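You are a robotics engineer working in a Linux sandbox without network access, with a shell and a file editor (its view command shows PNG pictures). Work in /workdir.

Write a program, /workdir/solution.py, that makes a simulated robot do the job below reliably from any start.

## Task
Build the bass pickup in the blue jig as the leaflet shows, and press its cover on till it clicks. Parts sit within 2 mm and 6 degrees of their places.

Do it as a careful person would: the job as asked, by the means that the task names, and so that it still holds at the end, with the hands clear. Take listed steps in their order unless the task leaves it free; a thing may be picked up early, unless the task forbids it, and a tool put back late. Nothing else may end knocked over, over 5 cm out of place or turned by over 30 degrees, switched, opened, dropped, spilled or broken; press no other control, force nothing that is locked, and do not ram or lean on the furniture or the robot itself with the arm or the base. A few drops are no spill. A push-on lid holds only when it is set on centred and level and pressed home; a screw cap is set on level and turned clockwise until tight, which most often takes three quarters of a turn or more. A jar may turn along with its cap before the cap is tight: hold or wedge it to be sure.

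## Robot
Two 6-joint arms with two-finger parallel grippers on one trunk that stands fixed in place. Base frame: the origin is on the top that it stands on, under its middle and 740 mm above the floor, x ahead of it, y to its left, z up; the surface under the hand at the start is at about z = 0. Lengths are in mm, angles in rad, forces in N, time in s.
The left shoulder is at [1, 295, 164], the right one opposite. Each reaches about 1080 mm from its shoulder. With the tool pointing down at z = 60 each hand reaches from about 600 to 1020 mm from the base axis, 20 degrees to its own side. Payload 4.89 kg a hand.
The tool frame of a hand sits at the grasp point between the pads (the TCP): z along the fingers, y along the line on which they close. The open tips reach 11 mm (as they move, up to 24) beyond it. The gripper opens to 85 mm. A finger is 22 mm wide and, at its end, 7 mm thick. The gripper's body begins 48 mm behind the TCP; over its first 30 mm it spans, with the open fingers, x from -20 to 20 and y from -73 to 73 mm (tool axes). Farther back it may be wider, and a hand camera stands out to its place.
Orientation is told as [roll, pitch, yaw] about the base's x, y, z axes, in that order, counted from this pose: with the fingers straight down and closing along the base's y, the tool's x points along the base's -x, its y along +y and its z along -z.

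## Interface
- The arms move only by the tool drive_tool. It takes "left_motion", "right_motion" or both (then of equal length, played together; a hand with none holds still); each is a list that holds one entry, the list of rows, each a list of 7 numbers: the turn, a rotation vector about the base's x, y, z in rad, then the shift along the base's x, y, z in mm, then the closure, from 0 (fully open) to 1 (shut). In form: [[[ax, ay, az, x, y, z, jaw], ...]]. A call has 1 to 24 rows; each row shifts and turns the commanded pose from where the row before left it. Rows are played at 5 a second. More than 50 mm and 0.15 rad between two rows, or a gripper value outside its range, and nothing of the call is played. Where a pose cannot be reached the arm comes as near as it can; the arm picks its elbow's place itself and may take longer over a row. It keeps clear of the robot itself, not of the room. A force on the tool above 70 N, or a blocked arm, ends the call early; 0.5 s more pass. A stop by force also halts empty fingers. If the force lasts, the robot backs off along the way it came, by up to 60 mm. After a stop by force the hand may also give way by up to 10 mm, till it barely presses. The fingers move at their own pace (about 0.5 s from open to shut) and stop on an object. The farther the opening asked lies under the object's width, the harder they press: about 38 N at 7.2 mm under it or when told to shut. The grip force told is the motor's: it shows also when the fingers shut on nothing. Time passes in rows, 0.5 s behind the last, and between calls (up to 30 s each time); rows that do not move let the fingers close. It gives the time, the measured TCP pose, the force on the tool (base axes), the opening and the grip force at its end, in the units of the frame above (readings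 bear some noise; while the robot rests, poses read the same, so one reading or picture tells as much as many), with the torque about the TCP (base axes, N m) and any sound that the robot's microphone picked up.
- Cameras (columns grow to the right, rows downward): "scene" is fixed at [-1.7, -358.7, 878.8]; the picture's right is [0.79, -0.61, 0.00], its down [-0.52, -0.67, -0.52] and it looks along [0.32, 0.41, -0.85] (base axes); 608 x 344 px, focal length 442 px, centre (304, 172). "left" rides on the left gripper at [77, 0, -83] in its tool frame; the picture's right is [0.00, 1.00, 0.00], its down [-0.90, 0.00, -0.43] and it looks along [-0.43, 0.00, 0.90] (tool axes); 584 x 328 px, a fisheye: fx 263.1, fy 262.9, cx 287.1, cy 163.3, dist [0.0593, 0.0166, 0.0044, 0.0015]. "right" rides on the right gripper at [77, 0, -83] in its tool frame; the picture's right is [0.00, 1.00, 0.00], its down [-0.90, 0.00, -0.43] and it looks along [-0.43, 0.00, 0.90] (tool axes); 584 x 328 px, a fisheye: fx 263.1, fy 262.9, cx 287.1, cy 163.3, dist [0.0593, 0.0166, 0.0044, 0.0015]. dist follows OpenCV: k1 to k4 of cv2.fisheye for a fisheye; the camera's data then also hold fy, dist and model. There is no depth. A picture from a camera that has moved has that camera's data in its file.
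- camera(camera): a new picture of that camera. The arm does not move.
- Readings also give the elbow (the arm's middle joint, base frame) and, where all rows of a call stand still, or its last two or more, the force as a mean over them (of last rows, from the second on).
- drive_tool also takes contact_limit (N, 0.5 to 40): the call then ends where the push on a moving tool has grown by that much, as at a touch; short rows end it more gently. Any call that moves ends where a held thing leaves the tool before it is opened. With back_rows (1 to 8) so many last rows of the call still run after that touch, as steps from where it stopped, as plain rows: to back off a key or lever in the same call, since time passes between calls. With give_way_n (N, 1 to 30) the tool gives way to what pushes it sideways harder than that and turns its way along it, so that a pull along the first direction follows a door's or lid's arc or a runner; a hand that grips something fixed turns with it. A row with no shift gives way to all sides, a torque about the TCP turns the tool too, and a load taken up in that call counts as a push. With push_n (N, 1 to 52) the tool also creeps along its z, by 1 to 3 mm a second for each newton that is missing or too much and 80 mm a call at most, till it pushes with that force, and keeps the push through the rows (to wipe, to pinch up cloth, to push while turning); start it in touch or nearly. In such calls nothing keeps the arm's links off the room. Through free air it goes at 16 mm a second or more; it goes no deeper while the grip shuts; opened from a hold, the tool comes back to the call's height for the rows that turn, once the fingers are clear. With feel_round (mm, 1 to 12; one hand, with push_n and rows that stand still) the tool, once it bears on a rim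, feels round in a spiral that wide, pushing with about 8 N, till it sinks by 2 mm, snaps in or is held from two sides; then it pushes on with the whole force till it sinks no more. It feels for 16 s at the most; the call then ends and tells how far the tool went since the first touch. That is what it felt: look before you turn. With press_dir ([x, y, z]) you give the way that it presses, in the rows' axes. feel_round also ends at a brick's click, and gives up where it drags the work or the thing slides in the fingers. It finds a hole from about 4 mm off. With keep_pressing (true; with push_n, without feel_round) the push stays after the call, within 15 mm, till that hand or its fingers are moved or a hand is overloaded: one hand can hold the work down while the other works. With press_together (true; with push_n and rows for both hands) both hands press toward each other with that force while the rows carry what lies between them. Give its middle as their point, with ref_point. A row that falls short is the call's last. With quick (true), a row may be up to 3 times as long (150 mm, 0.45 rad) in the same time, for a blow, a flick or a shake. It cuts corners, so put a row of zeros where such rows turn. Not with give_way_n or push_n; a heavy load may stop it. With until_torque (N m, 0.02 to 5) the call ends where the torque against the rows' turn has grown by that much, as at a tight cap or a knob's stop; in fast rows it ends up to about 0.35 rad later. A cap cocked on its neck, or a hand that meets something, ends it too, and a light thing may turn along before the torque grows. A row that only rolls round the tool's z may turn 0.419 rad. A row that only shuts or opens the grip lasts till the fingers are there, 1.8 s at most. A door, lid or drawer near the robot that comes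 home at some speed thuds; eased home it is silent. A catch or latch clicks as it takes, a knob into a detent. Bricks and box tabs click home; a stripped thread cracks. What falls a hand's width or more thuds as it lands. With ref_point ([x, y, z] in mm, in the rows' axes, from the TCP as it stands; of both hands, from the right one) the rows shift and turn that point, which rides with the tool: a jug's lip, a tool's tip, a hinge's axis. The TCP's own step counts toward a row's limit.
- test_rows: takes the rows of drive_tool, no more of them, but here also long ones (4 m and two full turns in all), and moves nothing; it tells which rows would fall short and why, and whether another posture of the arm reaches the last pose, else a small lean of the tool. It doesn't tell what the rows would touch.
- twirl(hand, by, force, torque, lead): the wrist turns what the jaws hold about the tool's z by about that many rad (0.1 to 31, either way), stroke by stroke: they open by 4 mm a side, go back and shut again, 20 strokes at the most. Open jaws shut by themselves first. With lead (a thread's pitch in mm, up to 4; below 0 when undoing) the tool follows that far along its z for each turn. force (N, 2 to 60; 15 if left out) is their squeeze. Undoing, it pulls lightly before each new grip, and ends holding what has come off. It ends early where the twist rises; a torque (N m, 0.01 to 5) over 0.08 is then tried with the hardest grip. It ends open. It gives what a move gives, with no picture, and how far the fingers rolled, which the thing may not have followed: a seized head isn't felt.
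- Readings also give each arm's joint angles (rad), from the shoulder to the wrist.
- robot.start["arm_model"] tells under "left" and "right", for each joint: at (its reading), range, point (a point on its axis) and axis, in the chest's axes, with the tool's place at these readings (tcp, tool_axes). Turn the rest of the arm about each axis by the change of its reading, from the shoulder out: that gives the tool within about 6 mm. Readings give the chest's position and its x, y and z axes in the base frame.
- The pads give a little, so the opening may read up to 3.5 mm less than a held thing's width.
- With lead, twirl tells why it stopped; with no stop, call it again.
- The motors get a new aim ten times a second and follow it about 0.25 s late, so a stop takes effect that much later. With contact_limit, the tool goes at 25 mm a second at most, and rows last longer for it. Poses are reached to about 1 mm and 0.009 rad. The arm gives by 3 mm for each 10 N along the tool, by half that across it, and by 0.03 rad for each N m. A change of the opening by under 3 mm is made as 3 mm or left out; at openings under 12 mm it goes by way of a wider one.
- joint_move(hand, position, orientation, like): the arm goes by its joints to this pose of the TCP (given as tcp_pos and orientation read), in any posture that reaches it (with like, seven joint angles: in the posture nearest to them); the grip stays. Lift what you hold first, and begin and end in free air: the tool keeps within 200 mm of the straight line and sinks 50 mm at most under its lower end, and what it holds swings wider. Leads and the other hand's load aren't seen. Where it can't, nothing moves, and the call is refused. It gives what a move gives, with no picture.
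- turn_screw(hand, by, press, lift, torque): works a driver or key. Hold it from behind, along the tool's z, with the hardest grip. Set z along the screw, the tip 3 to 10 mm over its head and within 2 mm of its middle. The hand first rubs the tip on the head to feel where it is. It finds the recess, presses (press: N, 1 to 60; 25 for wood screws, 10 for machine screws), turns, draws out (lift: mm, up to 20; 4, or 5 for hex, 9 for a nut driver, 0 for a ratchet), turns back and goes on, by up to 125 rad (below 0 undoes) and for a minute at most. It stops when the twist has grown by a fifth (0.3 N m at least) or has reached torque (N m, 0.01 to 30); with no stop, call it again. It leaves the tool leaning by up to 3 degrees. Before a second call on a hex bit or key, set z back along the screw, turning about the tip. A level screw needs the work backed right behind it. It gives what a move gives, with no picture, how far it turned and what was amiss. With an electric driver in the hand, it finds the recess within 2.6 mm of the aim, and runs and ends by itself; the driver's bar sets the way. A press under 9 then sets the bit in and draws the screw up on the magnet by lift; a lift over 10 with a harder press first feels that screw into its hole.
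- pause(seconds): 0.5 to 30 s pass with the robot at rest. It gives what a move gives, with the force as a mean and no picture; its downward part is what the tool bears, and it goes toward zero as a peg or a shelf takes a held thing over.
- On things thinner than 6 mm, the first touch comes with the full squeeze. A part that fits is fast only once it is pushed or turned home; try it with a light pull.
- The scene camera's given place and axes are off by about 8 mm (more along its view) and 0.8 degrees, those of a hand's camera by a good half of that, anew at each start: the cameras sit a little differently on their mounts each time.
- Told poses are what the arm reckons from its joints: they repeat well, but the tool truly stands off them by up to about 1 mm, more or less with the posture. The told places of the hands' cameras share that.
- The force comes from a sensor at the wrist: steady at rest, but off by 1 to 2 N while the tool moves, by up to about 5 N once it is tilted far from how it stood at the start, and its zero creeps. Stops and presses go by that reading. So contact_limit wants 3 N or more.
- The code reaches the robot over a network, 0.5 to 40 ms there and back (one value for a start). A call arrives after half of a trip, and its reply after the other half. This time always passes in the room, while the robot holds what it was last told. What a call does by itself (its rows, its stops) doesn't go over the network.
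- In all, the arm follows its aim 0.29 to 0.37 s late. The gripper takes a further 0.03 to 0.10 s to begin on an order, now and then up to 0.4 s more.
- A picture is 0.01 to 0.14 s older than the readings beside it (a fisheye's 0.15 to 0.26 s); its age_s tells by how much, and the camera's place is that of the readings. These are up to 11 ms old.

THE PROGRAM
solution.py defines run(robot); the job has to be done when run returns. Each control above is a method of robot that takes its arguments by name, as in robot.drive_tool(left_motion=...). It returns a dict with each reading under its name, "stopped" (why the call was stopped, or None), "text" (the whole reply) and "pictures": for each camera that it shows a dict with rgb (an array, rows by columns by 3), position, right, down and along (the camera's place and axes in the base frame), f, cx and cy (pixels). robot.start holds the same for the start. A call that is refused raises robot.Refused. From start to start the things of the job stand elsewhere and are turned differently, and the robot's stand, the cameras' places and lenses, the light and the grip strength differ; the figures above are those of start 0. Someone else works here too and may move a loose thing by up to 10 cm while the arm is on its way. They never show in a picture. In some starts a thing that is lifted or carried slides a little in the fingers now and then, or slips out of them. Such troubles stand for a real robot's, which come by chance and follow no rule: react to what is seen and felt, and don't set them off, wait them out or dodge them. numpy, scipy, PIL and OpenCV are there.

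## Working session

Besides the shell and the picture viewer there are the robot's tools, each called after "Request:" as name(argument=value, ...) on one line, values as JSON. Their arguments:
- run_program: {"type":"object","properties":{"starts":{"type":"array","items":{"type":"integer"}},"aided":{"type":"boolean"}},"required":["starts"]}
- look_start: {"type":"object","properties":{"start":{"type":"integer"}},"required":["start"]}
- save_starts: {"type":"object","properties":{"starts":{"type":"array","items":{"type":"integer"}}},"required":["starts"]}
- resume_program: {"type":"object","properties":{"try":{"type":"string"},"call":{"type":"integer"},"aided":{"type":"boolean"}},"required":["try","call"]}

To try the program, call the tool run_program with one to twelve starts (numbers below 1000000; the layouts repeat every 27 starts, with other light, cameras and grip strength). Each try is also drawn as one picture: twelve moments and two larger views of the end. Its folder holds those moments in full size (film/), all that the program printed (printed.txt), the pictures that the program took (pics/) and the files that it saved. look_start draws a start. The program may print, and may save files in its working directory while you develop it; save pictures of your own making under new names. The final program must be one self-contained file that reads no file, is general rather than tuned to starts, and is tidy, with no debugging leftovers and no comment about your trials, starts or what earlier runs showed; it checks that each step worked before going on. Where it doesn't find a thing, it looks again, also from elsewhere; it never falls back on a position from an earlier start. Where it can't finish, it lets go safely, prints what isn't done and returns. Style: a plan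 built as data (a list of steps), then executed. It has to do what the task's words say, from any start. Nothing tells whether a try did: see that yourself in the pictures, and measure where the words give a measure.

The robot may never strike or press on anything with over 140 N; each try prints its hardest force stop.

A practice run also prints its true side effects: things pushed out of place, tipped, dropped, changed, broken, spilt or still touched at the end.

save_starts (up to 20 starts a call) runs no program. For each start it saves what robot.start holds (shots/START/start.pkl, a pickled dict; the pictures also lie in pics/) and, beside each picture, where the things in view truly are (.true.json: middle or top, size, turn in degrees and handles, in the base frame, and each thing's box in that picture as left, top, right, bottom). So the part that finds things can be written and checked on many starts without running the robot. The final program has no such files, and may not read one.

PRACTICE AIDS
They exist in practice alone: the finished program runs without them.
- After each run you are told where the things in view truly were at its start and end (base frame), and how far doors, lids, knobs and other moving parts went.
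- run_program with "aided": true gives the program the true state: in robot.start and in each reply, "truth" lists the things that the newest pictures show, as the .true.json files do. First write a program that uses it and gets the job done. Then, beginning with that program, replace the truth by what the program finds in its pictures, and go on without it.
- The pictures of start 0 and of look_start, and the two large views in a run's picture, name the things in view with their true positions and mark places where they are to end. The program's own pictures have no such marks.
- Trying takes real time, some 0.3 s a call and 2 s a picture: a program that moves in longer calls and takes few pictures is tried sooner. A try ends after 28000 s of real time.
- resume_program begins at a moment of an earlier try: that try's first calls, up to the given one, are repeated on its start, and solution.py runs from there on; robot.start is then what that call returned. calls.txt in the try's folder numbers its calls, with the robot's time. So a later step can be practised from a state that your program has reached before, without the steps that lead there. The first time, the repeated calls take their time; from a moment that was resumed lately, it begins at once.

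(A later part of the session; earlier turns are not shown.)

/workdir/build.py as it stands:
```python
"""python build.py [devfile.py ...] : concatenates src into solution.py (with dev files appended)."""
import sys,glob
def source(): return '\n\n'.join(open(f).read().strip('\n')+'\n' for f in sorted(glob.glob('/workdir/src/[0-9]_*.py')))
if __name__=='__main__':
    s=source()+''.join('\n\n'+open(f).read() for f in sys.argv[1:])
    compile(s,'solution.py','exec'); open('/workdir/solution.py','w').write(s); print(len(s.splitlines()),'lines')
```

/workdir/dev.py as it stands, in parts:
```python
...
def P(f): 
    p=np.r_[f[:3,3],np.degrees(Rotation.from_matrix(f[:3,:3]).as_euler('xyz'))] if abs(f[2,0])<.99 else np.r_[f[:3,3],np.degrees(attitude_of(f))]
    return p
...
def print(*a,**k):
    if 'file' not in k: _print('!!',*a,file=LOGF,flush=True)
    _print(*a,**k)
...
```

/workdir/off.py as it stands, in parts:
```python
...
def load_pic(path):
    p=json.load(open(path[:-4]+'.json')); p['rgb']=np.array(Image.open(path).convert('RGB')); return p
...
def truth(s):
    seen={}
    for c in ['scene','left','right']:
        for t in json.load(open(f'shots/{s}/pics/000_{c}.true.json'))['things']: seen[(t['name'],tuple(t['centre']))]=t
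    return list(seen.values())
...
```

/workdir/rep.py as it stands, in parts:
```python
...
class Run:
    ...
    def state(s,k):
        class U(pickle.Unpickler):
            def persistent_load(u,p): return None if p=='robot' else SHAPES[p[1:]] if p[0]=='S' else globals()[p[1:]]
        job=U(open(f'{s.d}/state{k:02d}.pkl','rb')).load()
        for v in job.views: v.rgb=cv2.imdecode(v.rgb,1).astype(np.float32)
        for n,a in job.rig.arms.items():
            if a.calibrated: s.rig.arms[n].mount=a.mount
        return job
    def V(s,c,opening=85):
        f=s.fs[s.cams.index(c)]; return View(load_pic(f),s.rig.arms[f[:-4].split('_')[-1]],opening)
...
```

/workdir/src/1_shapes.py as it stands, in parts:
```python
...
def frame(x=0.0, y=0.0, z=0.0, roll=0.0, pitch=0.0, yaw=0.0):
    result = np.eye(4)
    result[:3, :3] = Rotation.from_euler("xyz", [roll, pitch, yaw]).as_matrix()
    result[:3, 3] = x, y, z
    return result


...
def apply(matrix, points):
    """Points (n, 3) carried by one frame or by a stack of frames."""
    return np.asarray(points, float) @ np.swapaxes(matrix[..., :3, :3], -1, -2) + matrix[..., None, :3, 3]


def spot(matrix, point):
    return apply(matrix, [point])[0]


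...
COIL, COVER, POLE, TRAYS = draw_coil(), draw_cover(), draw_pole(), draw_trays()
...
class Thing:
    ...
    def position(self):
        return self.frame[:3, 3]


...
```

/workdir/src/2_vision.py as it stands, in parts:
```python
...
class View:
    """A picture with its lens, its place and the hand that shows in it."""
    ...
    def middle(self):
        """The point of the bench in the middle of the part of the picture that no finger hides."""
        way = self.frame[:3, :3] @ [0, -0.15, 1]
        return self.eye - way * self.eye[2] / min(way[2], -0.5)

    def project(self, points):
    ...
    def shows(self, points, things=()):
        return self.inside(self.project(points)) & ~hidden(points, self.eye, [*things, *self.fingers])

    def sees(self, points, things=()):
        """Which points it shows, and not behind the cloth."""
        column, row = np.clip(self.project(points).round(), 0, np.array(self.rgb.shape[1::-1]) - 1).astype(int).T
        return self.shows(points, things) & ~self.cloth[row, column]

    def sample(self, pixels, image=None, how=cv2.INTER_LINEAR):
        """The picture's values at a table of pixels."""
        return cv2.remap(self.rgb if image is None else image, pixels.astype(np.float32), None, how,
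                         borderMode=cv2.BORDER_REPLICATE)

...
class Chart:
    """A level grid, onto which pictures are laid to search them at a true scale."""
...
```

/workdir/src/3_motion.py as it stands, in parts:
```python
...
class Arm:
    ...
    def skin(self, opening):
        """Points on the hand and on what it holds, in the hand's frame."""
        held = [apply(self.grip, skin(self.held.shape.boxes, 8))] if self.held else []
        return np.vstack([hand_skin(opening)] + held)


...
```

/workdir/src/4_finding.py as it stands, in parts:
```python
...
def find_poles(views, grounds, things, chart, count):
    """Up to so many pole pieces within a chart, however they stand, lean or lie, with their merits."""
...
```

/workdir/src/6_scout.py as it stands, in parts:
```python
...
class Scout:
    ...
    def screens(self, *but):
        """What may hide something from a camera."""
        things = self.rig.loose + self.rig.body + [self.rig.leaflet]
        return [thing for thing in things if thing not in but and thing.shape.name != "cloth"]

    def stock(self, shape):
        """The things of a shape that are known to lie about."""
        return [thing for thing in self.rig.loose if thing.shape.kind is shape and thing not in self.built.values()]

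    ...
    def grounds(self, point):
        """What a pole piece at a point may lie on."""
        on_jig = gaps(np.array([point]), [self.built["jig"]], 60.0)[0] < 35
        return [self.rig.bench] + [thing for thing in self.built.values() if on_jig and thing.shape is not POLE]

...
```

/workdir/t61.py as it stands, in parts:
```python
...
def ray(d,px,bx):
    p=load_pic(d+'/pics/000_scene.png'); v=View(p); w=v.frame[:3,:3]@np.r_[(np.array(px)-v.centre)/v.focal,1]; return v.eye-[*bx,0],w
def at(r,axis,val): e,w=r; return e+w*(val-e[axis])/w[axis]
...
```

```bash
cd /workdir && grep -v 'test:' runs/028_start154/log.txt | awk '/^== 11/{f=1} /^== 12/{f=0} f' | cut -c1-150 | sed -n 12,32p; cat > t75.py <<'E'
from rep import *
R=Run('028_start154'); job=R.state(12); print([c for c in R.cams if 480<c<505],[c for c in R.cams if 686<c<735])
ph=[t for t in job.stock(POLE) if t.position[2]>25][0]; job.rig.loose.remove(ph)
print(job.rig.bench.position)
def show(cs,pt,reach,on_jig,job):
    views=[R.V(c) for c in cs]
    g=job.grounds(job.built['jig'].position) if on_jig else [job.rig.bench]
    for m,p in find_poles(views,g,job.screens(),Chart(pt,(reach,reach),2),1): print('  ',round(m,2),P(p.frame))
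cs=[c for c in R.cams if 480<c<505]
show(cs[:3],(336,139),50,True,job); print('inspect'); show(cs[:5],(344,187),12,True,job)
job=R.state(16); ph=job.stock(POLE)[0]; job.rig.loose.remove(ph)
cs=[c for c in R.cams if 700<c<724]; print(cs)
print('stage2'); show(cs,(342,179),170,False,job)
print('at the true place'); show(cs,(440,182),14,False,job)
print(spot(inv(job.rig.bench.frame),(440,182,5)))
E
python t75.py
```

```text
 gauge shift [ 1.   -0.09  0.01 -0.02 -0.43  0.  ]
 sight #479 grip [  1.28   0.02 -28.69  -0.02  -0.72   0.  ] ag 0.35 jig [309.73 134.16  -0.23  -0.    -0.   -89.96] 0.88 off seat [-79.47  29.56  41.
 DROP at row 0
   #481 r n3 d [-14.56 -39.72  -3.92]  -> [336.6 140.4 111.5] [   -5     3 -1565] F [-0.1 -0.1 -0.6] w 0.0 it left the tool (practice) 
!! far pole piece 5: the pole piece slipped out of the fingers
   #482 r n3 d [ 0.  0. 25.]  -> [336.  140.6 136.8] [   -5     3 -1565] F [ 0.2  0.2 -1. ] w 0.0  
   #484 r n15 d [ 23.95  -1.22 -16.82]  -> [359.4 139.3 119.6] [  2 255  -5] F [ 0.5  0.3 -0.4] w 85.0  
   #487 r n14 d [-3.59 88.84  0.05]  -> [355.8 227.8 119.8] [  -2  250 1567] F [ 0.6 -0.5 -1.2] w 85.0  
   #490 r n24 d [   0.28 -177.69   -0.01]  -> [356.4  50.9 120.2] [   -2   251 -1578] F [ 0.3  0.3 -0.4] w 85.0  
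   #491 r n1 d [0. 0. 0.]  -> [356.4  50.9 120.1] [    0   250 -1576] F [ 0.1  0.  -0.8] w 85.0  
   #494 r n16 d [ 15.51 138.77 -30.12]  -> [370.9 189.4  88.8] [ -2 -98  -2] F [ 0.  -0.2 -1.2] w 85.0  
   #497 r n14 d [-33.23  33.44   0.28]  -> [337.9 223.2  88.6] [   0  -98 1567] F [ 0.1 -1.1 -0.6] w 85.0  
   #500 r n24 d [  0.28 -67.22   0.34]  -> [337.5 156.3  88.8] [    5   -98 -1571] F [ 0.9  0.2 -0.8] w 85.0  
   #501 r n1 d [0. 0. 0.]  -> [337.4 156.3  88.7] [    4  -100 -1571] F [ 1.1  0.1 -0.7] w 85.0  
 inspect True [344.31 187.39  30.01   0.    42.06  94.01]
 search pole piece [336.48 139.21  82.81] missing 0 [array([344.31, 187.39,  30.01,   0.  ,  42.06,  94.01])]
 grasp right at [344.31 187.39  30.01   0.    42.06  94.01] NONE
   #504 r n10 d [ -69.81 -339.06   -6.03]  -> [ 267.7 -182.7   82.2] [    2     0 -1567] F [ 0.6  0.4 -1.2] w 20.3  
 grasp right at [ 268.41 -183.2     9.5     0.      0.      0.  ] cost 0.9 [ 268.41 -183.2    38.4     0.      0.    -90.  ] 9.5 20.5 True
 confirm #505 pole piece True [ 268.76 -182.03    9.5     0.      0.      0.  ] 0.56
   #506 r n1 d [  0.46   1.02 -19.64]  -> [ 268.4 -182.4   62.6] [    0    -2 -1567] F [ 0.1  0.2 -1.1] w 20.3  
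[485, 488, 492, 495, 498, 502] [689, 692, 696, 699, 703, 706, 710, 713, 716, 719, 722, 725, 728, 733]
[314.11 135.32  -0.  ]
   0.14 [338.68 188.85  24.36   3.72  90.     0.  ]
inspect
   0.16 [338.68 183.85  24.36   7.73  90.     0.  ]
[703, 706, 710, 713, 716, 719, 722]
stage2
   0.31 [298.5  289.    12.75  -0.    90.     0.  ]
   0.3 [383.   305.65  12.75  -3.72  90.     0.  ]
   0.24 [341.68 288.5   12.75  -0.    90.     0.  ]
   0.21 [404.5  305.68  12.75  -5.73  90.     0.  ]
   0.19 [215.18 300.5   12.75 -90.    90.     0.  ]
   0.18 [256.5  308.82  12.75 -87.99  90.     0.  ]
   0.17 [403.5  297.02  12.75 -18.72  90.     0.  ]
at the true place
[125.91  46.61   5.  ]
```

```bash
cd /workdir && cat >> t75.py <<'E'
job.rig.leaflet.frame=job.rig.bench.frame@frame(x=137,pitch=.5)
print('moved leaflet'); show(cs,(440,182),14,False,job)
ims=[]
for c in cs[:6]:
    v=R.V(c); im=v.rgb.clip(0,255).astype(np.uint8).copy(); p=v.project(np.array([[440,182,5.]]))[0]
    cv2.circle(im,tuple(int(x) for x in p),16,(0,255,0),1)
    for p in v.project(apply(job.rig.leaflet.frame,[(0,y,0) for y in range(-214,215,8)])): cv2.circle(im,tuple(int(x) for x in p),0,(255,0,0),-1)
    cv2.putText(im,str(c)+str(v.sees(np.array([[440,182,5.]]),job.screens())),(5,20),0,.7,(255,255,0),2); ims.append(im)
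cv2.imwrite('v/a.png',np.vstack([np.hstack(ims[i:i+3]) for i in range(0,len(ims),3)])[...,::-1])
E
python t75.py | tail -5
```

```text
   0.18 [256.5  308.82  12.75 -87.99  90.     0.  ]
   0.17 [403.5  297.02  12.75 -18.72  90.     0.  ]
at the true place
[125.91  46.61   5.  ]
moved leaflet
```

View /workdir/v/a.png

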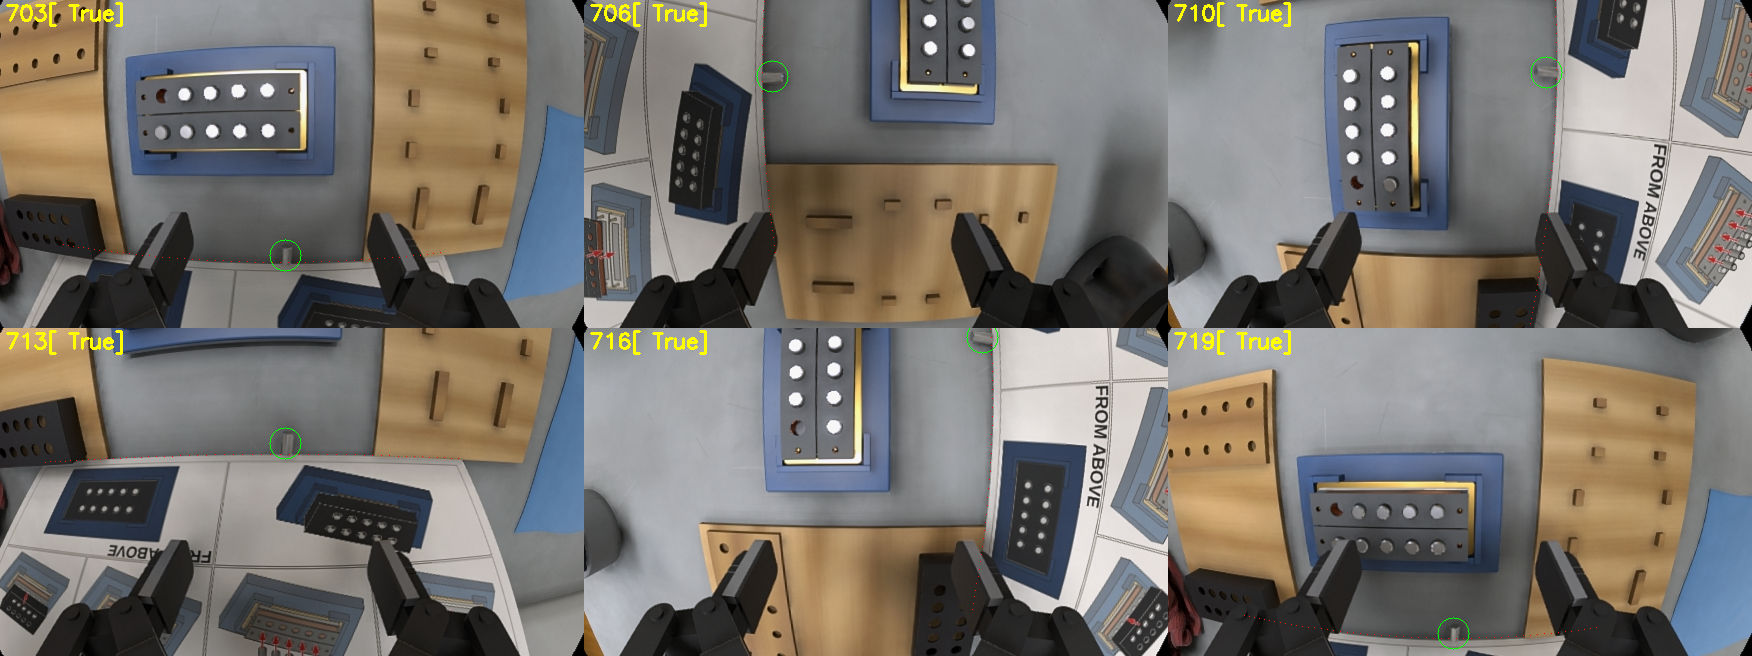

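```bash
cd /workdir && cp -r src src_old7 && cat > t76.py <<'E'
from rep import *
import re,sys
from multiprocessing import Pool
def one(d):
    rows=[]
    if not os.path.exists(d+'/vlog.pkl'): return rows
    R=Run(d); lines=open(d+'/log.txt').read().splitlines(); call=0; k=0
    for i,l in enumerate(lines):
        m=re.match(r'   #(\d+)',l)
        if m: call=int(m[1])
        m=re.match(r'== (\d+)',l)
        if m: k=int(m[1])
        m=re.match(r' inspect True \[([^\]]*)\]',l)
        if m:
            p=np.array(m[1].split(),float); job=R.state(k)
            cs=[c for c in R.cams if c<=call+1][-2:]; views=[R.V(c) for c in cs]
            job.rig.loose=[t for t in job.rig.loose if not(t.shape is POLE and norm(t.position-p[:3])<12)]
            f=find_poles(views,job.grounds(p[:3]),job.screens(),Chart(p[:2],(6,6),1.5),1)
            rows.append((d[5:],call,k,p,f[0][0] if f else 0))
    return rows
if __name__=='__main__':
    rows=sum(Pool(4).map(one,sorted(glob.glob('runs/028_*')+glob.glob('runs/022_*')+glob.glob('runs/019_*'))),[])
    for r in sorted(rows,key=lambda r:r[4]): print(*r[:3],r[3].round(),round(r[4],2))
E
nproc; time python t76.py > t76.txt; wc -l t76.txt; head -70 t76.txt
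```

```text
2
105 t76.txt
019_start113 789 16 [ 514. -204.   10.    0.    0.    0.] 0
028_start154 695 16 [342. 179.  42.   0.   0.   0.] 0
019_start114 78 0 [343. -60.  18.   0.   0.   0.] 0.17
028_start154 946 16 [277. 214.  25.  90. 107.] 0.19
028_start140 775 16 [445. 264.  13.  90.  17.] 0.2
022_start110 66 0 [398.  27.  10.   0.   0.   0.] 0.21
028_start140 800 16 [401. 268.  13.  90.  19.] 0.21
028_start140 825 16 [361. 257.  18.   0.   0.   0.] 0.22
028_start158 85 0 [418.  29.  10.   0.   0.   0.] 0.22
028_start155 590 16 [ 129. -236.    5.   90.  114.] 0.22
028_start154 1038 16 [305. 353.  18.   0.   0.   0.] 0.23
028_start154 501 11 [344. 187.  30.   0.  42.  94.] 0.23
028_start144 70 0 [ 277. -262.   10.    0.    0.    0.] 0.24
019_start114 66 0 [318. -66.  18.   0.   0.   0.] 0.24
028_start154 1013 16 [300. 357.  13.  90. 163.] 0.25
028_start140 1053 16 [338. 217.  18.   0.   0.   0.] 0.26
028_start154 78 0 [392.  25.  10.   0.   0.   0.] 0.26
028_start140 925 16 [286. 224.  18.   0.   0.   0.] 0.26
028_start140 538 13 [ 514. -204.   10.    0.    0.    0.] 0.26
028_start154 897 16 [292. 307.  13.  90.  -6.] 0.26
028_start140 875 16 [326. 231.  18.   0.   0.   0.] 0.27
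028_start140 953 16 [337. 216.  18.   0.   0.   0.] 0.27
028_start154 868 16 [341. 303.  13.  90.  -6.] 0.28
022_start116 67 0 [ 312. -463.   10.    0.    0.    0.] 0.29
028_start140 78 0 [ 497. -199.   18.    0.    0.    0.] 0.29
028_start140 850 16 [326. 231.  18.   0.   0.   0.] 0.29
028_start154 783 16 [297. 295.  13.  90.   0.] 0.29
028_start154 727 16 [298. 290.  13.  90.   0.] 0.3
022_start130 72 0 [346. -38.  18.   0.   0.   0.] 0.3
028_start141 73 0 [ 184. -103.   18.    0.    0.    0.] 0.31
028_start140 900 16 [325. 233.  18.   0.   0.   0.] 0.31
028_start154 840 16 [298. 302.  13.  90.  -2.] 0.31
028_start154 812 16 [298. 297.  13.  90.  -2.] 0.32
028_start140 1028 16 [338. 217.  18.   0.   0.   0.] 0.32
028_start141 67 0 [ 349. -152.   18.    0.    0.    0.] 0.33
028_start140 978 16 [337. 217.  18.   0.   0.   0.] 0.33
028_start140 1003 16 [337. 216.  18.   0.   0.   0.] 0.33
028_start154 755 16 [297. 294.  13.  90.   0.] 0.34
028_start140 72 0 [ 375. -219.   10.    0.    0.    0.] 0.34
022_start134 327 8 [250.  50.   5.  90.  79.] 0.34
028_start140 745 16 [434. 325.  13.  90.   0.] 0.34
028_start144 387 8 [320.  74.  10.   0.   0.   0.] 0.35
022_start119 605 16 [ 221. -133.    5.   90.   66.] 0.35
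028_start154 1088 16 [264. 359.  18.   0.   0.   0.] 0.36
022_start121 538 16 [474. -39.  18.   0.   0.   0.] 0.36
022_start116 99 0 [ 470. -221.   10.    0.    0.    0.] 0.36
022_start119 528 16 [ 222. -145.    5.   90.   68.] 0.36
022_start119 628 16 [ 216. -126.    5.   90.   66.] 0.36
028_start154 1063 16 [261. 358.  18.   0.   0.   0.] 0.36
028_start158 79 0 [ 312. -170.   10.    0.    0.    0.] 0.37
028_start140 66 0 [ 485. -203.   18.    0.    0.    0.] 0.37
022_start119 551 16 [ 220. -138.    5.   90.   68.] 0.37
022_start119 599 16 [ 221. -133.    5.   90.   66.] 0.37
028_start142 619 15 [ 240. -195.    5.   90.   88.] 0.37
022_start119 655 16 [190. -64.   5.  90.  96.] 0.37
022_start119 679 16 [186. -64.   5.  90.  92.] 0.37
022_start119 574 16 [ 215. -130.    5.   90.   66.] 0.37
028_start142 69 0 [ 191. -395.    5.   90.  107.] 0.38
028_start111 66 0 [ 325. -221.    5.   90.   86.] 0.39
028_start111 619 16 [210.  -4.   5.  90.  90.] 0.39
028_start142 682 16 [ 314. -106.    5.   90.   92.] 0.39
019_start113 864 16 [ 514. -204.   10.    0.    0.    0.] 0.39
028_start142 86 0 [ 223. -410.   10.   -0.   53.    2.] 0.4
028_start154 72 0 [ 155. -140.    5.   90.   -8.] 0.4
022_start133 518 16 [188. 105.   5.  90.  94.] 0.4
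022_start119 72 0 [ 221. -145.    5.   90.   67.] 0.4
022_start133 580 16 [185. 105.   5.  90.  92.] 0.4
019_start113 78 0 [ 514. -204.   10.    0.    0.    0.] 0.4
028_start142 75 0 [ 426. -468.    5.   90.   90.] 0.4
019_start113 66 0 [ 485. -202.   18.    0.    0.    0.] 0.4
real	0m57.469s
user	1m49.751s
sys	0m1.844s
```

```bash
cd /workdir && cat t49.py | head -50; python - <<'E'
from off import *
for s in range(1000,1027):
    try: T=truth(s)
    except Exception as e: print(s,'-'); continue
    c=[t for t in T if 'shirt' in t['name']]
    print(s,s%27,[(t['centre'],t.get('size')) for t in c][:1], sorted(set(t['name'] for t in T)) if s==1000 else '')
E
ls shots | tr '\n' ' '
```

```text
from rep import *
# replay the whole survey (finding only) on recorded tours
for d in ['016_start%d'%k for k in (58,64,68,74,75,77,78)]+['014_start%d'%k for k in (1,7,12,19)]:
    R=Run(d); old=R.state(0); t=time.time()
    first=int([l for l in open(R.d+'/log.txt') if l.startswith('== 0')][0].split('after call')[1].split()[0])
    V=[R.V(c) for c in R.cams if c<=first]; views=V[7:19]
    s=object.__new__(Scout); s.rig=R.rig; s.rig.set_bench(old.rig.bench.frame); s.arm=s.rig.arms['right']; s.mishaps=[]
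    s.built={'jig':Thing(JIG,old.built['jig'].frame)}; s.rig.loose=[s.built['jig']]
    cl=find_cloth(views,s.rig.bench); oc=[x for x in old.rig.loose if x.shape.name=='cloth']
    out=''
    for shape in (COVER,PLATE,SPACER,COIL,MAGNET):
        s.take_stock(shape,views,None)
        for th in s.stock(shape):
            o=[x for x in old.rig.loose if x.shape is shape]
            e=min((th.position-x.position for x in o),key=norm) if o else th.position
            out+=f' {shape.name[:4]}{np.round(e,1) if norm(e)>0.8 else "."}'
        out+=' MISSING '*s.missing(shape)
    print(d,out,'cloth',[np.r_[c.shape.low,c.shape.high].round() for c in cl+oc],round(time.time()-t))
1000 1 [] ['blue pickup jig', 'brass baseplate', 'copper-wound coil', 'grey magnet bar', 'steel pole piece', 'white spacer frame']
1001 2 [] 
1002 3 [] 
1003 4 [] 
1004 5 [] 
1005 6 [] 
1006 7 [] 
1007 8 [] 
1008 9 [] 
1009 10 [] 
1010 11 [] 
1011 12 [] 
1012 13 [] 
1013 14 [] 
1014 15 [] 
1015 16 [] 
1016 17 [] 
1017 18 [] 
1018 19 [] 
1019 20 [] 
1020 21 [] 
1021 22 [] 
1022 23 [] 
1023 24 [] 
1024 25 [] 
1025 26 [] 
1026 0 [] 
0 1 10 1000 1001 1002 1003 1004 1005 1006 1007 1008 1009 1010 1011 1012 1013 1014 1015 1016 1017 1018 1019 1020 1021 1022 1023 1024 1025 1026 1027 1028 1029 1030 1031 1032 1033 1034 1035 1036 1037 1038 1039 1040 1041 1042 1043 1044 1045 1046 1047 1048 1049 1050 1051 1052 1053 1054 1055 1056 1057 11 114 117 12 13 14 15 16 17 18 19 2 20 21 22 23 24 25 26 3 4 5 6 7 8 9 
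```

```bash
cd /workdir && cat > t77.py <<'E'
from rep import *
import sys
def tour_views(R):
    first=int([l for l in open(R.d+'/log.txt') if l.startswith('== 0')][0].split('after call')[1].split()[0])
    job=R.state(0); V=[R.V(c) for c in R.cams if c<=first]; b=job.rig.bench.frame
    k=int(np.argmin([norm(v.middle()[:2]-spot(b,(-70,205,0))[:2]) if i>3 else 999 for i,v in enumerate(V)]))
    return job,V[k:k+12],V
def paint(v,cl,tag):
    im=v.rgb.clip(0,255).astype(np.uint8).copy(); m=np.zeros(im.shape[:2],np.uint8)
    for t in cl:
        for q in t.shape.boxes: cv2.fillConvexPoly(m,cv2.convexHull(v.project(apply(t.frame,skin([q],30))).round().astype(np.int32)),1)
    cv2.drawContours(im,cv2.findContours(m,0,1)[0],-1,(0,255,0),1); cv2.putText(im,tag,(5,20),0,.7,(255,255,0),2); return im
if __name__=='__main__':
    ims=[]
    for d in sorted(glob.glob('runs/028_*')):
        R=Run(d); job,views,V=tour_views(R); cl=[t for t in job.rig.loose if t.shape.name=='cloth']
        sc=View(load_pic(d+'/pics/000_scene.png')); b=job.rig.bench.position
        print(d,[(np.r_[c.shape.low-b,c.shape.high-b]).round() for c in cl])
        ims.append(paint(sc,cl,d[-3:]))
    cv2.imwrite('v/a.png',np.vstack([np.hstack(ims[i:i+3]) for i in range(0,len(ims),3)])[...,::-1])
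E
python t77.py
```

```text
runs/028_start111 [array([  54., -552.,    0.,  210., -312.,  114.])]
runs/028_start132 [array([  54., -564.,    0.,  210., -312.,  138.])]
runs/028_start139 [array([  54., -564.,    0.,  234., -312.,  138.])]
runs/028_start140 [array([  54., -564.,    0.,  222., -312.,  138.])]
runs/028_start141 [array([  54., -564.,    0.,  210., -312.,  138.])]
runs/028_start142 [array([  54., -552.,    0.,  210., -312.,  138.])]
runs/028_start144 [array([  54., -564.,    0.,  210., -312.,  114.])]
runs/028_start153 [array([  54., -552.,    0.,  186., -312.,  114.])]
runs/028_start154 [array([  54., -552.,    0.,  222., -312.,  138.])]
runs/028_start155 [array([  54., -564.,   -0.,  246., -312.,  138.])]
runs/028_start156 [array([  54., -564.,    0.,  246., -312.,  138.])]
runs/028_start158 [array([  54., -564.,    0.,  210., -312.,  114.])]
```

View /workdir/v/a.png

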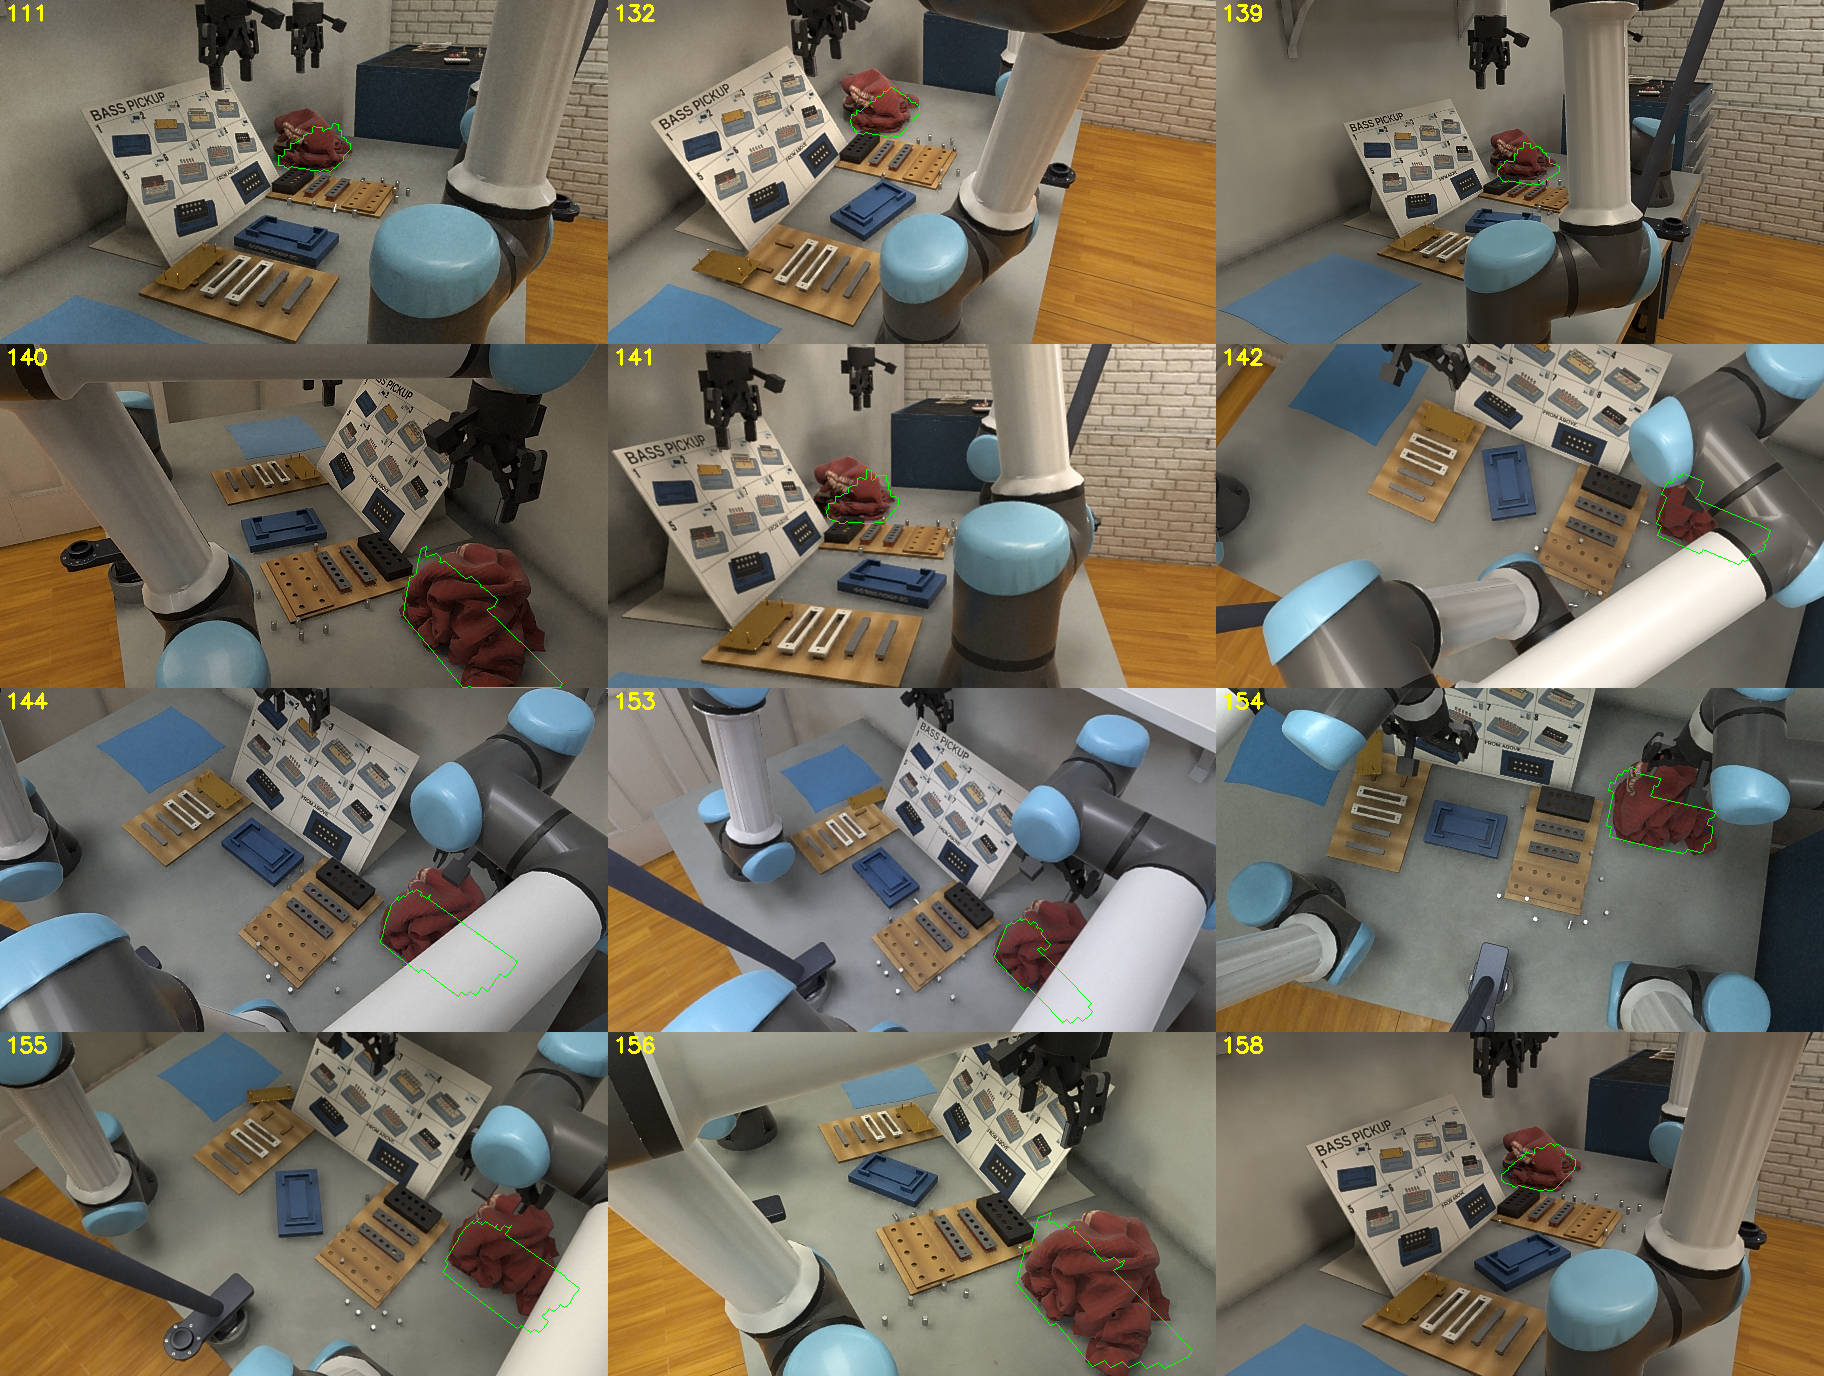

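```bash
cd /workdir && cat > t78.py <<'E'
from t77 import *
R=Run('028_start140'); job,views,V=tour_views(R)
ims=[]
for v in views:
    im=v.rgb.clip(0,255).astype(np.uint8).copy()
    mask = ndimage.binary_closing(np.pad(v.cloth, 20, "edge"), iterations=8)
    mask = ndimage.binary_fill_holes(mask)[20:-20, 20:-20]
    cv2.drawContours(im,cv2.findContours(mask.astype(np.uint8),0,1)[0],-1,(0,255,0),1); ims.append(im)
    print(spot(inv(job.rig.bench.frame),v.hand[:3,3]))
cv2.imwrite('v/a.png',np.vstack([np.hstack(ims[i:i+3]) for i in range(3,len(ims),3)])[...,::-1])
E
python t78.py
```

```text
[-26.73 208.69 109.14]
[ 69.8  219.39 147.82]
[ 29.76 190.9  145.76]
[  30.02 -168.89  118.77]
[-120.12 -179.45  107.68]
[-105.62 -185.72  108.51]
[-138.72 -315.09  111.07]
[ -85.53 -305.92  107.95]
[-129.36 -211.59  117.53]
[  30.76 -191.92  137.74]
[  33.96 -275.    143.94]
[  82.22 -184.94  136.64]
```

View /workdir/v/a.png

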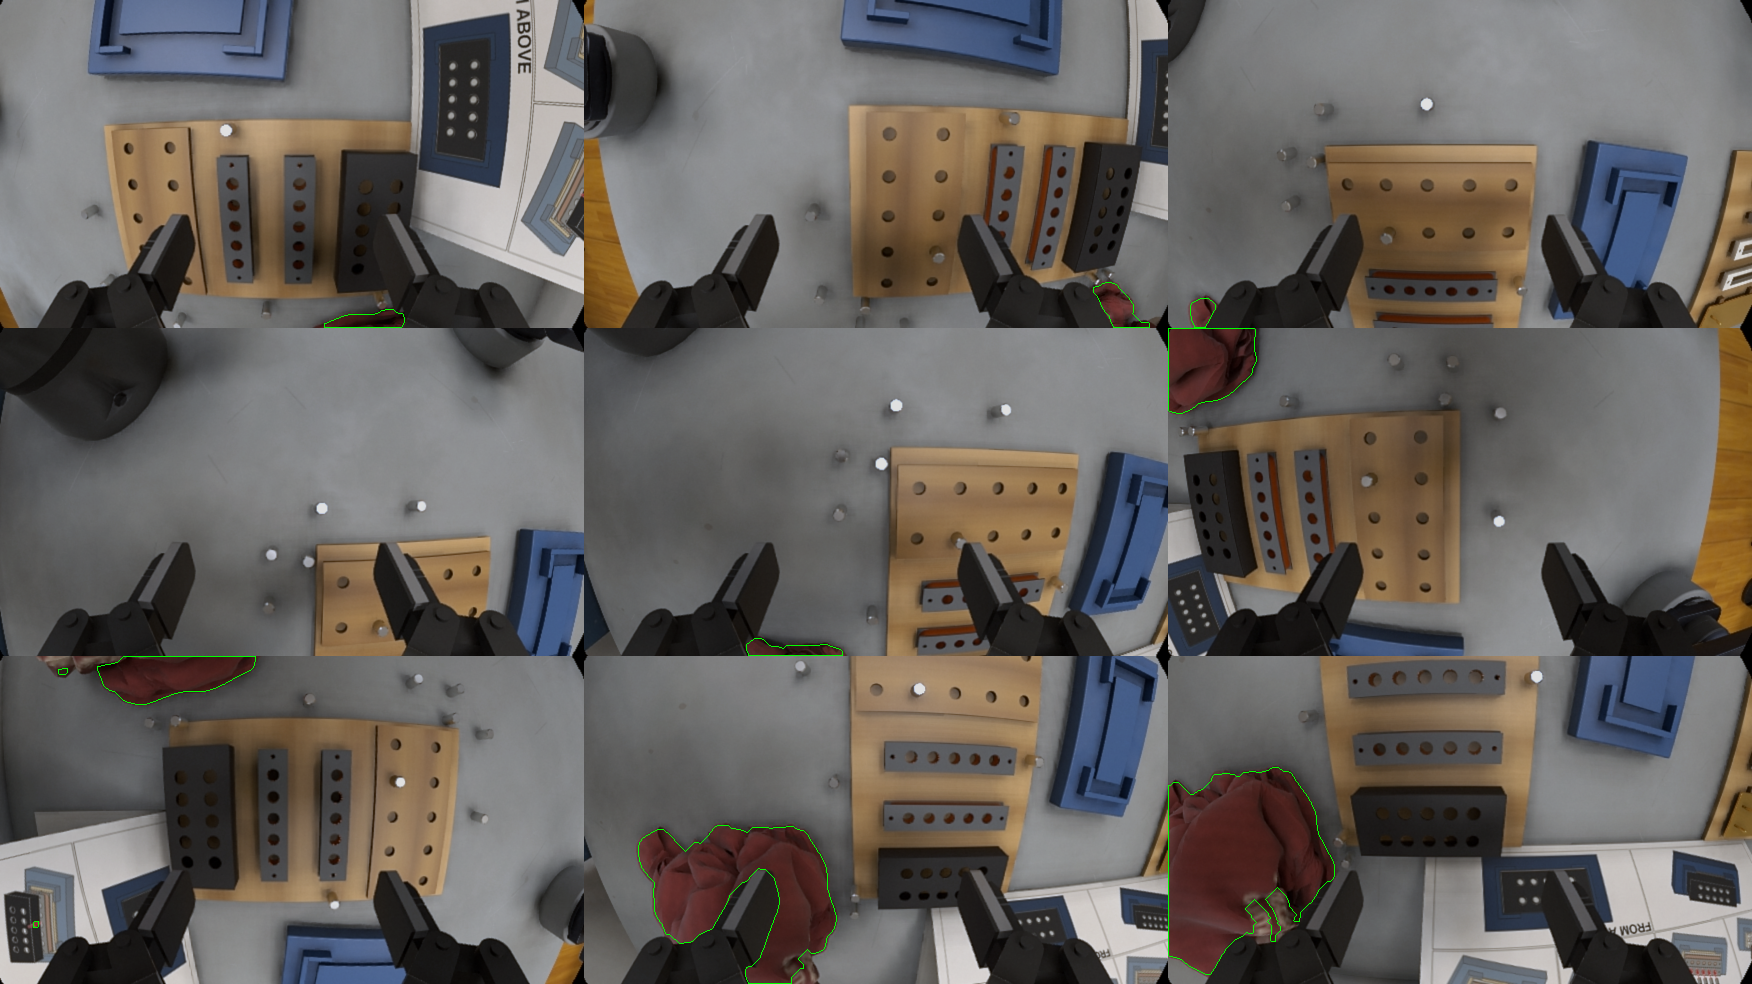

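```bash
cd /workdir && cat > t78.py <<'E'
from t77 import *
def find_cloth2(views, bench, least=2):
    cell = 12.0
    chart, heights = Chart(bench.position[:2], (360, 660), cell), np.arange(cell / 2, 200, cell)
    points = np.stack([chart.points(z) for z in heights], 2)
    red, clear = np.zeros(points.shape[:3]), np.zeros(points.shape[:3], bool)
    for view in views:
        labels, _ = ndimage.label(view.cloth)
        large = view.cloth & (np.bincount(labels.ravel()) > 150)[labels]
        mask = np.zeros(large.shape, np.float32)
        if large.any():
            cv2.fillConvexPoly(mask, cv2.convexHull(np.argwhere(large)[:, ::-1]), 1)
        seen = view.shows(points.reshape(-1, 3)).reshape(red.shape)
        pixels = view.project(points).reshape(len(chart.xs), -1, 2)
        hit = view.sample(pixels, mask).reshape(red.shape) > 0.5
        red, clear = red + (seen & hit), clear | (seen & ~hit)
    labels, count = ndimage.label((red >= least) & ~clear)
    body = labels == np.bincount(labels.ravel())[1:].argmax() + 1
    return body,chart,heights
def table(body,chart,heights,b):
    top=(body*heights).max(2); i,j=np.nonzero(top)
    print('     ',' '.join('%4d'%y for y in chart.ys[j.min():j.max()+1]-b[1]))
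    for k in range(i.min(),i.max()+1): print('%5d'%(chart.xs[k]-b[0]),' '.join('%4d'%t if t else '   .' for t in top[k,j.min():j.max()+1]))
if __name__=='__main__':
    R=Run('028_start140'); job,views,V=tour_views(R); b=job.rig.bench.position
    extra=[R.V(c) for c in R.cams if 519<c<536]
    table(*find_cloth2(views+extra,job.rig.bench),b)
    sc=[]
    for d in sorted(glob.glob('shots/10*')):
        pass
E
python t78.py
```

```text
      -660 -648 -636 -624 -612 -600 -588 -576 -564 -552 -540 -528 -516 -504 -492 -480 -468 -456 -444 -432 -420 -408 -396 -384 -372 -360 -348 -336 -324 -312 -300
   36    .    .    .    .    .    .    .    .    .    .    .    .    .    .    .    .    .    .    .    .    .    .    .    .    .    .    .    .    .  138  138
   48    .    .    .    .    .    .    .    .    .    .    .    .    .    .    .    .    .   42    .   54   54   54   66   66   66   54    .    .    .  138  150
   60    .    .    .    .    .    .    .    .    .    .    .    .   18   18   30   42   42   54   54   54   66   66   78   78   90   78   66   30  138  138    .
   72    .    .    .    .    .    .    .    .    .    .    6   18   18   30   42   42   54   54   66   66   78   78   90   90   90  102   90   66  138  138    .
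   84    .    .    .    .    .    .    .    .    .    6   18   18   30   42   42   54   54   66   78   78   90   90   90  102  102  114  114  138  150  162  162
   96    .    .    .    .    .    .    .    .    .    .   18   30   30   42   54   54   66   78   78   78   90   90  102  114  114  126  126  150  150  150  150
  108    .    .    .    .    .    .    .    .    .    .    6   18   18   30   54   66   66   66   78   78   90  102  114  114  126  138  138  138  102  162  162
  120    .    .    .    .    .    .    .    .    .    6    6   18   30   42   42   54   66   66   78   90  102  102  114  126  138  138  150  150  162  162  150
  132    .    .    .    .    .    .    .    .    .    6   18   30   30   42   54   54   66   78   90   90  102  114  126  138  138  150  150  150  150   54    .
  144    .    .    .    .    .    .    .    .    6    6   18   30   42   42   54   66   78   90   90  102  114  126  126  138  138  150  150  138  114   54    .
  155    .    .    .    .    .    .    .    .    6   18   18   30   42   54   66   78   78   90  102  114  114  126  102  114  138  126  138  138  114   30    .
  167    .    .    .    .    .    .    .    .    6   18   30   42   54   66   78   78   90  102  102  114  126   90  102  114  114  126  126  138  114   18    .
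  179    .    .    .    .    .    .    .    .    6   30   42   54   66   66   78   90  102  102  114   90   90   90  102  102  114  114  126  114  114    .    .
  191    .    .    .    .    .    .    .    .   30   42   54   54   66   78   90   90  102  102   78   78   78   90   90  102  102  114  114  114   18    .    .
  203    .    .    .    .    .    .    6   30   42   54   54   66   78   78   90  102  102   66   66   66   78   78   78   90  102  114  114   90    .    .    .
  215    .    .    .    .    .   18   30   42   42   54   66   78   78   90   90   66   66   66   66   66   66   78   78   90   90  102   90    .    .    .    .
  227    .    .    .    6   18   30   42   42   54   66   66   78   78   90   54   54   54   54   54   54   66   66   78   90   78   90   66    .    .    .    .
  239    .    .    6   18   30   30   42   54   54   66   78   78   42   42   42   42   30   42   54   54   54   66   66   54   66   66    .    .    .    .    .
  251    .    6   18   18   30   42   54   54   66   66   78   42   42   42   42   30   30   42   42   42   42   54   42   54   54    .    .    .    .    .    .
  263    6   18   18   30   42   42   54   54   66   30   30   30   30   30   18   18   30   30   30   30   42   18   30   42   30    .    .    .    .    .    .
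  275    6   18   30   30   42   54   54   66   18   18   18   18   18    6    6   18   18   30   18   18    .    6   18   30    .    .    .    .    .    .    .
  287   18   30   30   42   42   54   54    6    6    6    6    6    .    .    6    6   18   18    6    .    .    .    6    .    .    .    .    .    .    .    .
  299   18   30   30   42   42    6    6    6    6    6    .    .    .    .    .    6    6    6    .    .    .    .    .    .    .    .    .    .    .    .    .
  311   30   30   42   42    .    .    .    .    .    .    .    .    .    .    .    .    .    .    .    .    .    .    .    .    .    .    .    .    .    .    .
  323   30   30    .    .    .    .    .    .    .    .    .    .    .    .    .    .    .    .    .    .    .    .    .    .    .    .    .    .    .    .    .
  335   30    .    .    .    .    .    .    .    .    .    .    .    .    .    .    .    .    .    .    .    .    .    .    .    .    .    .    .    .    .    .
```

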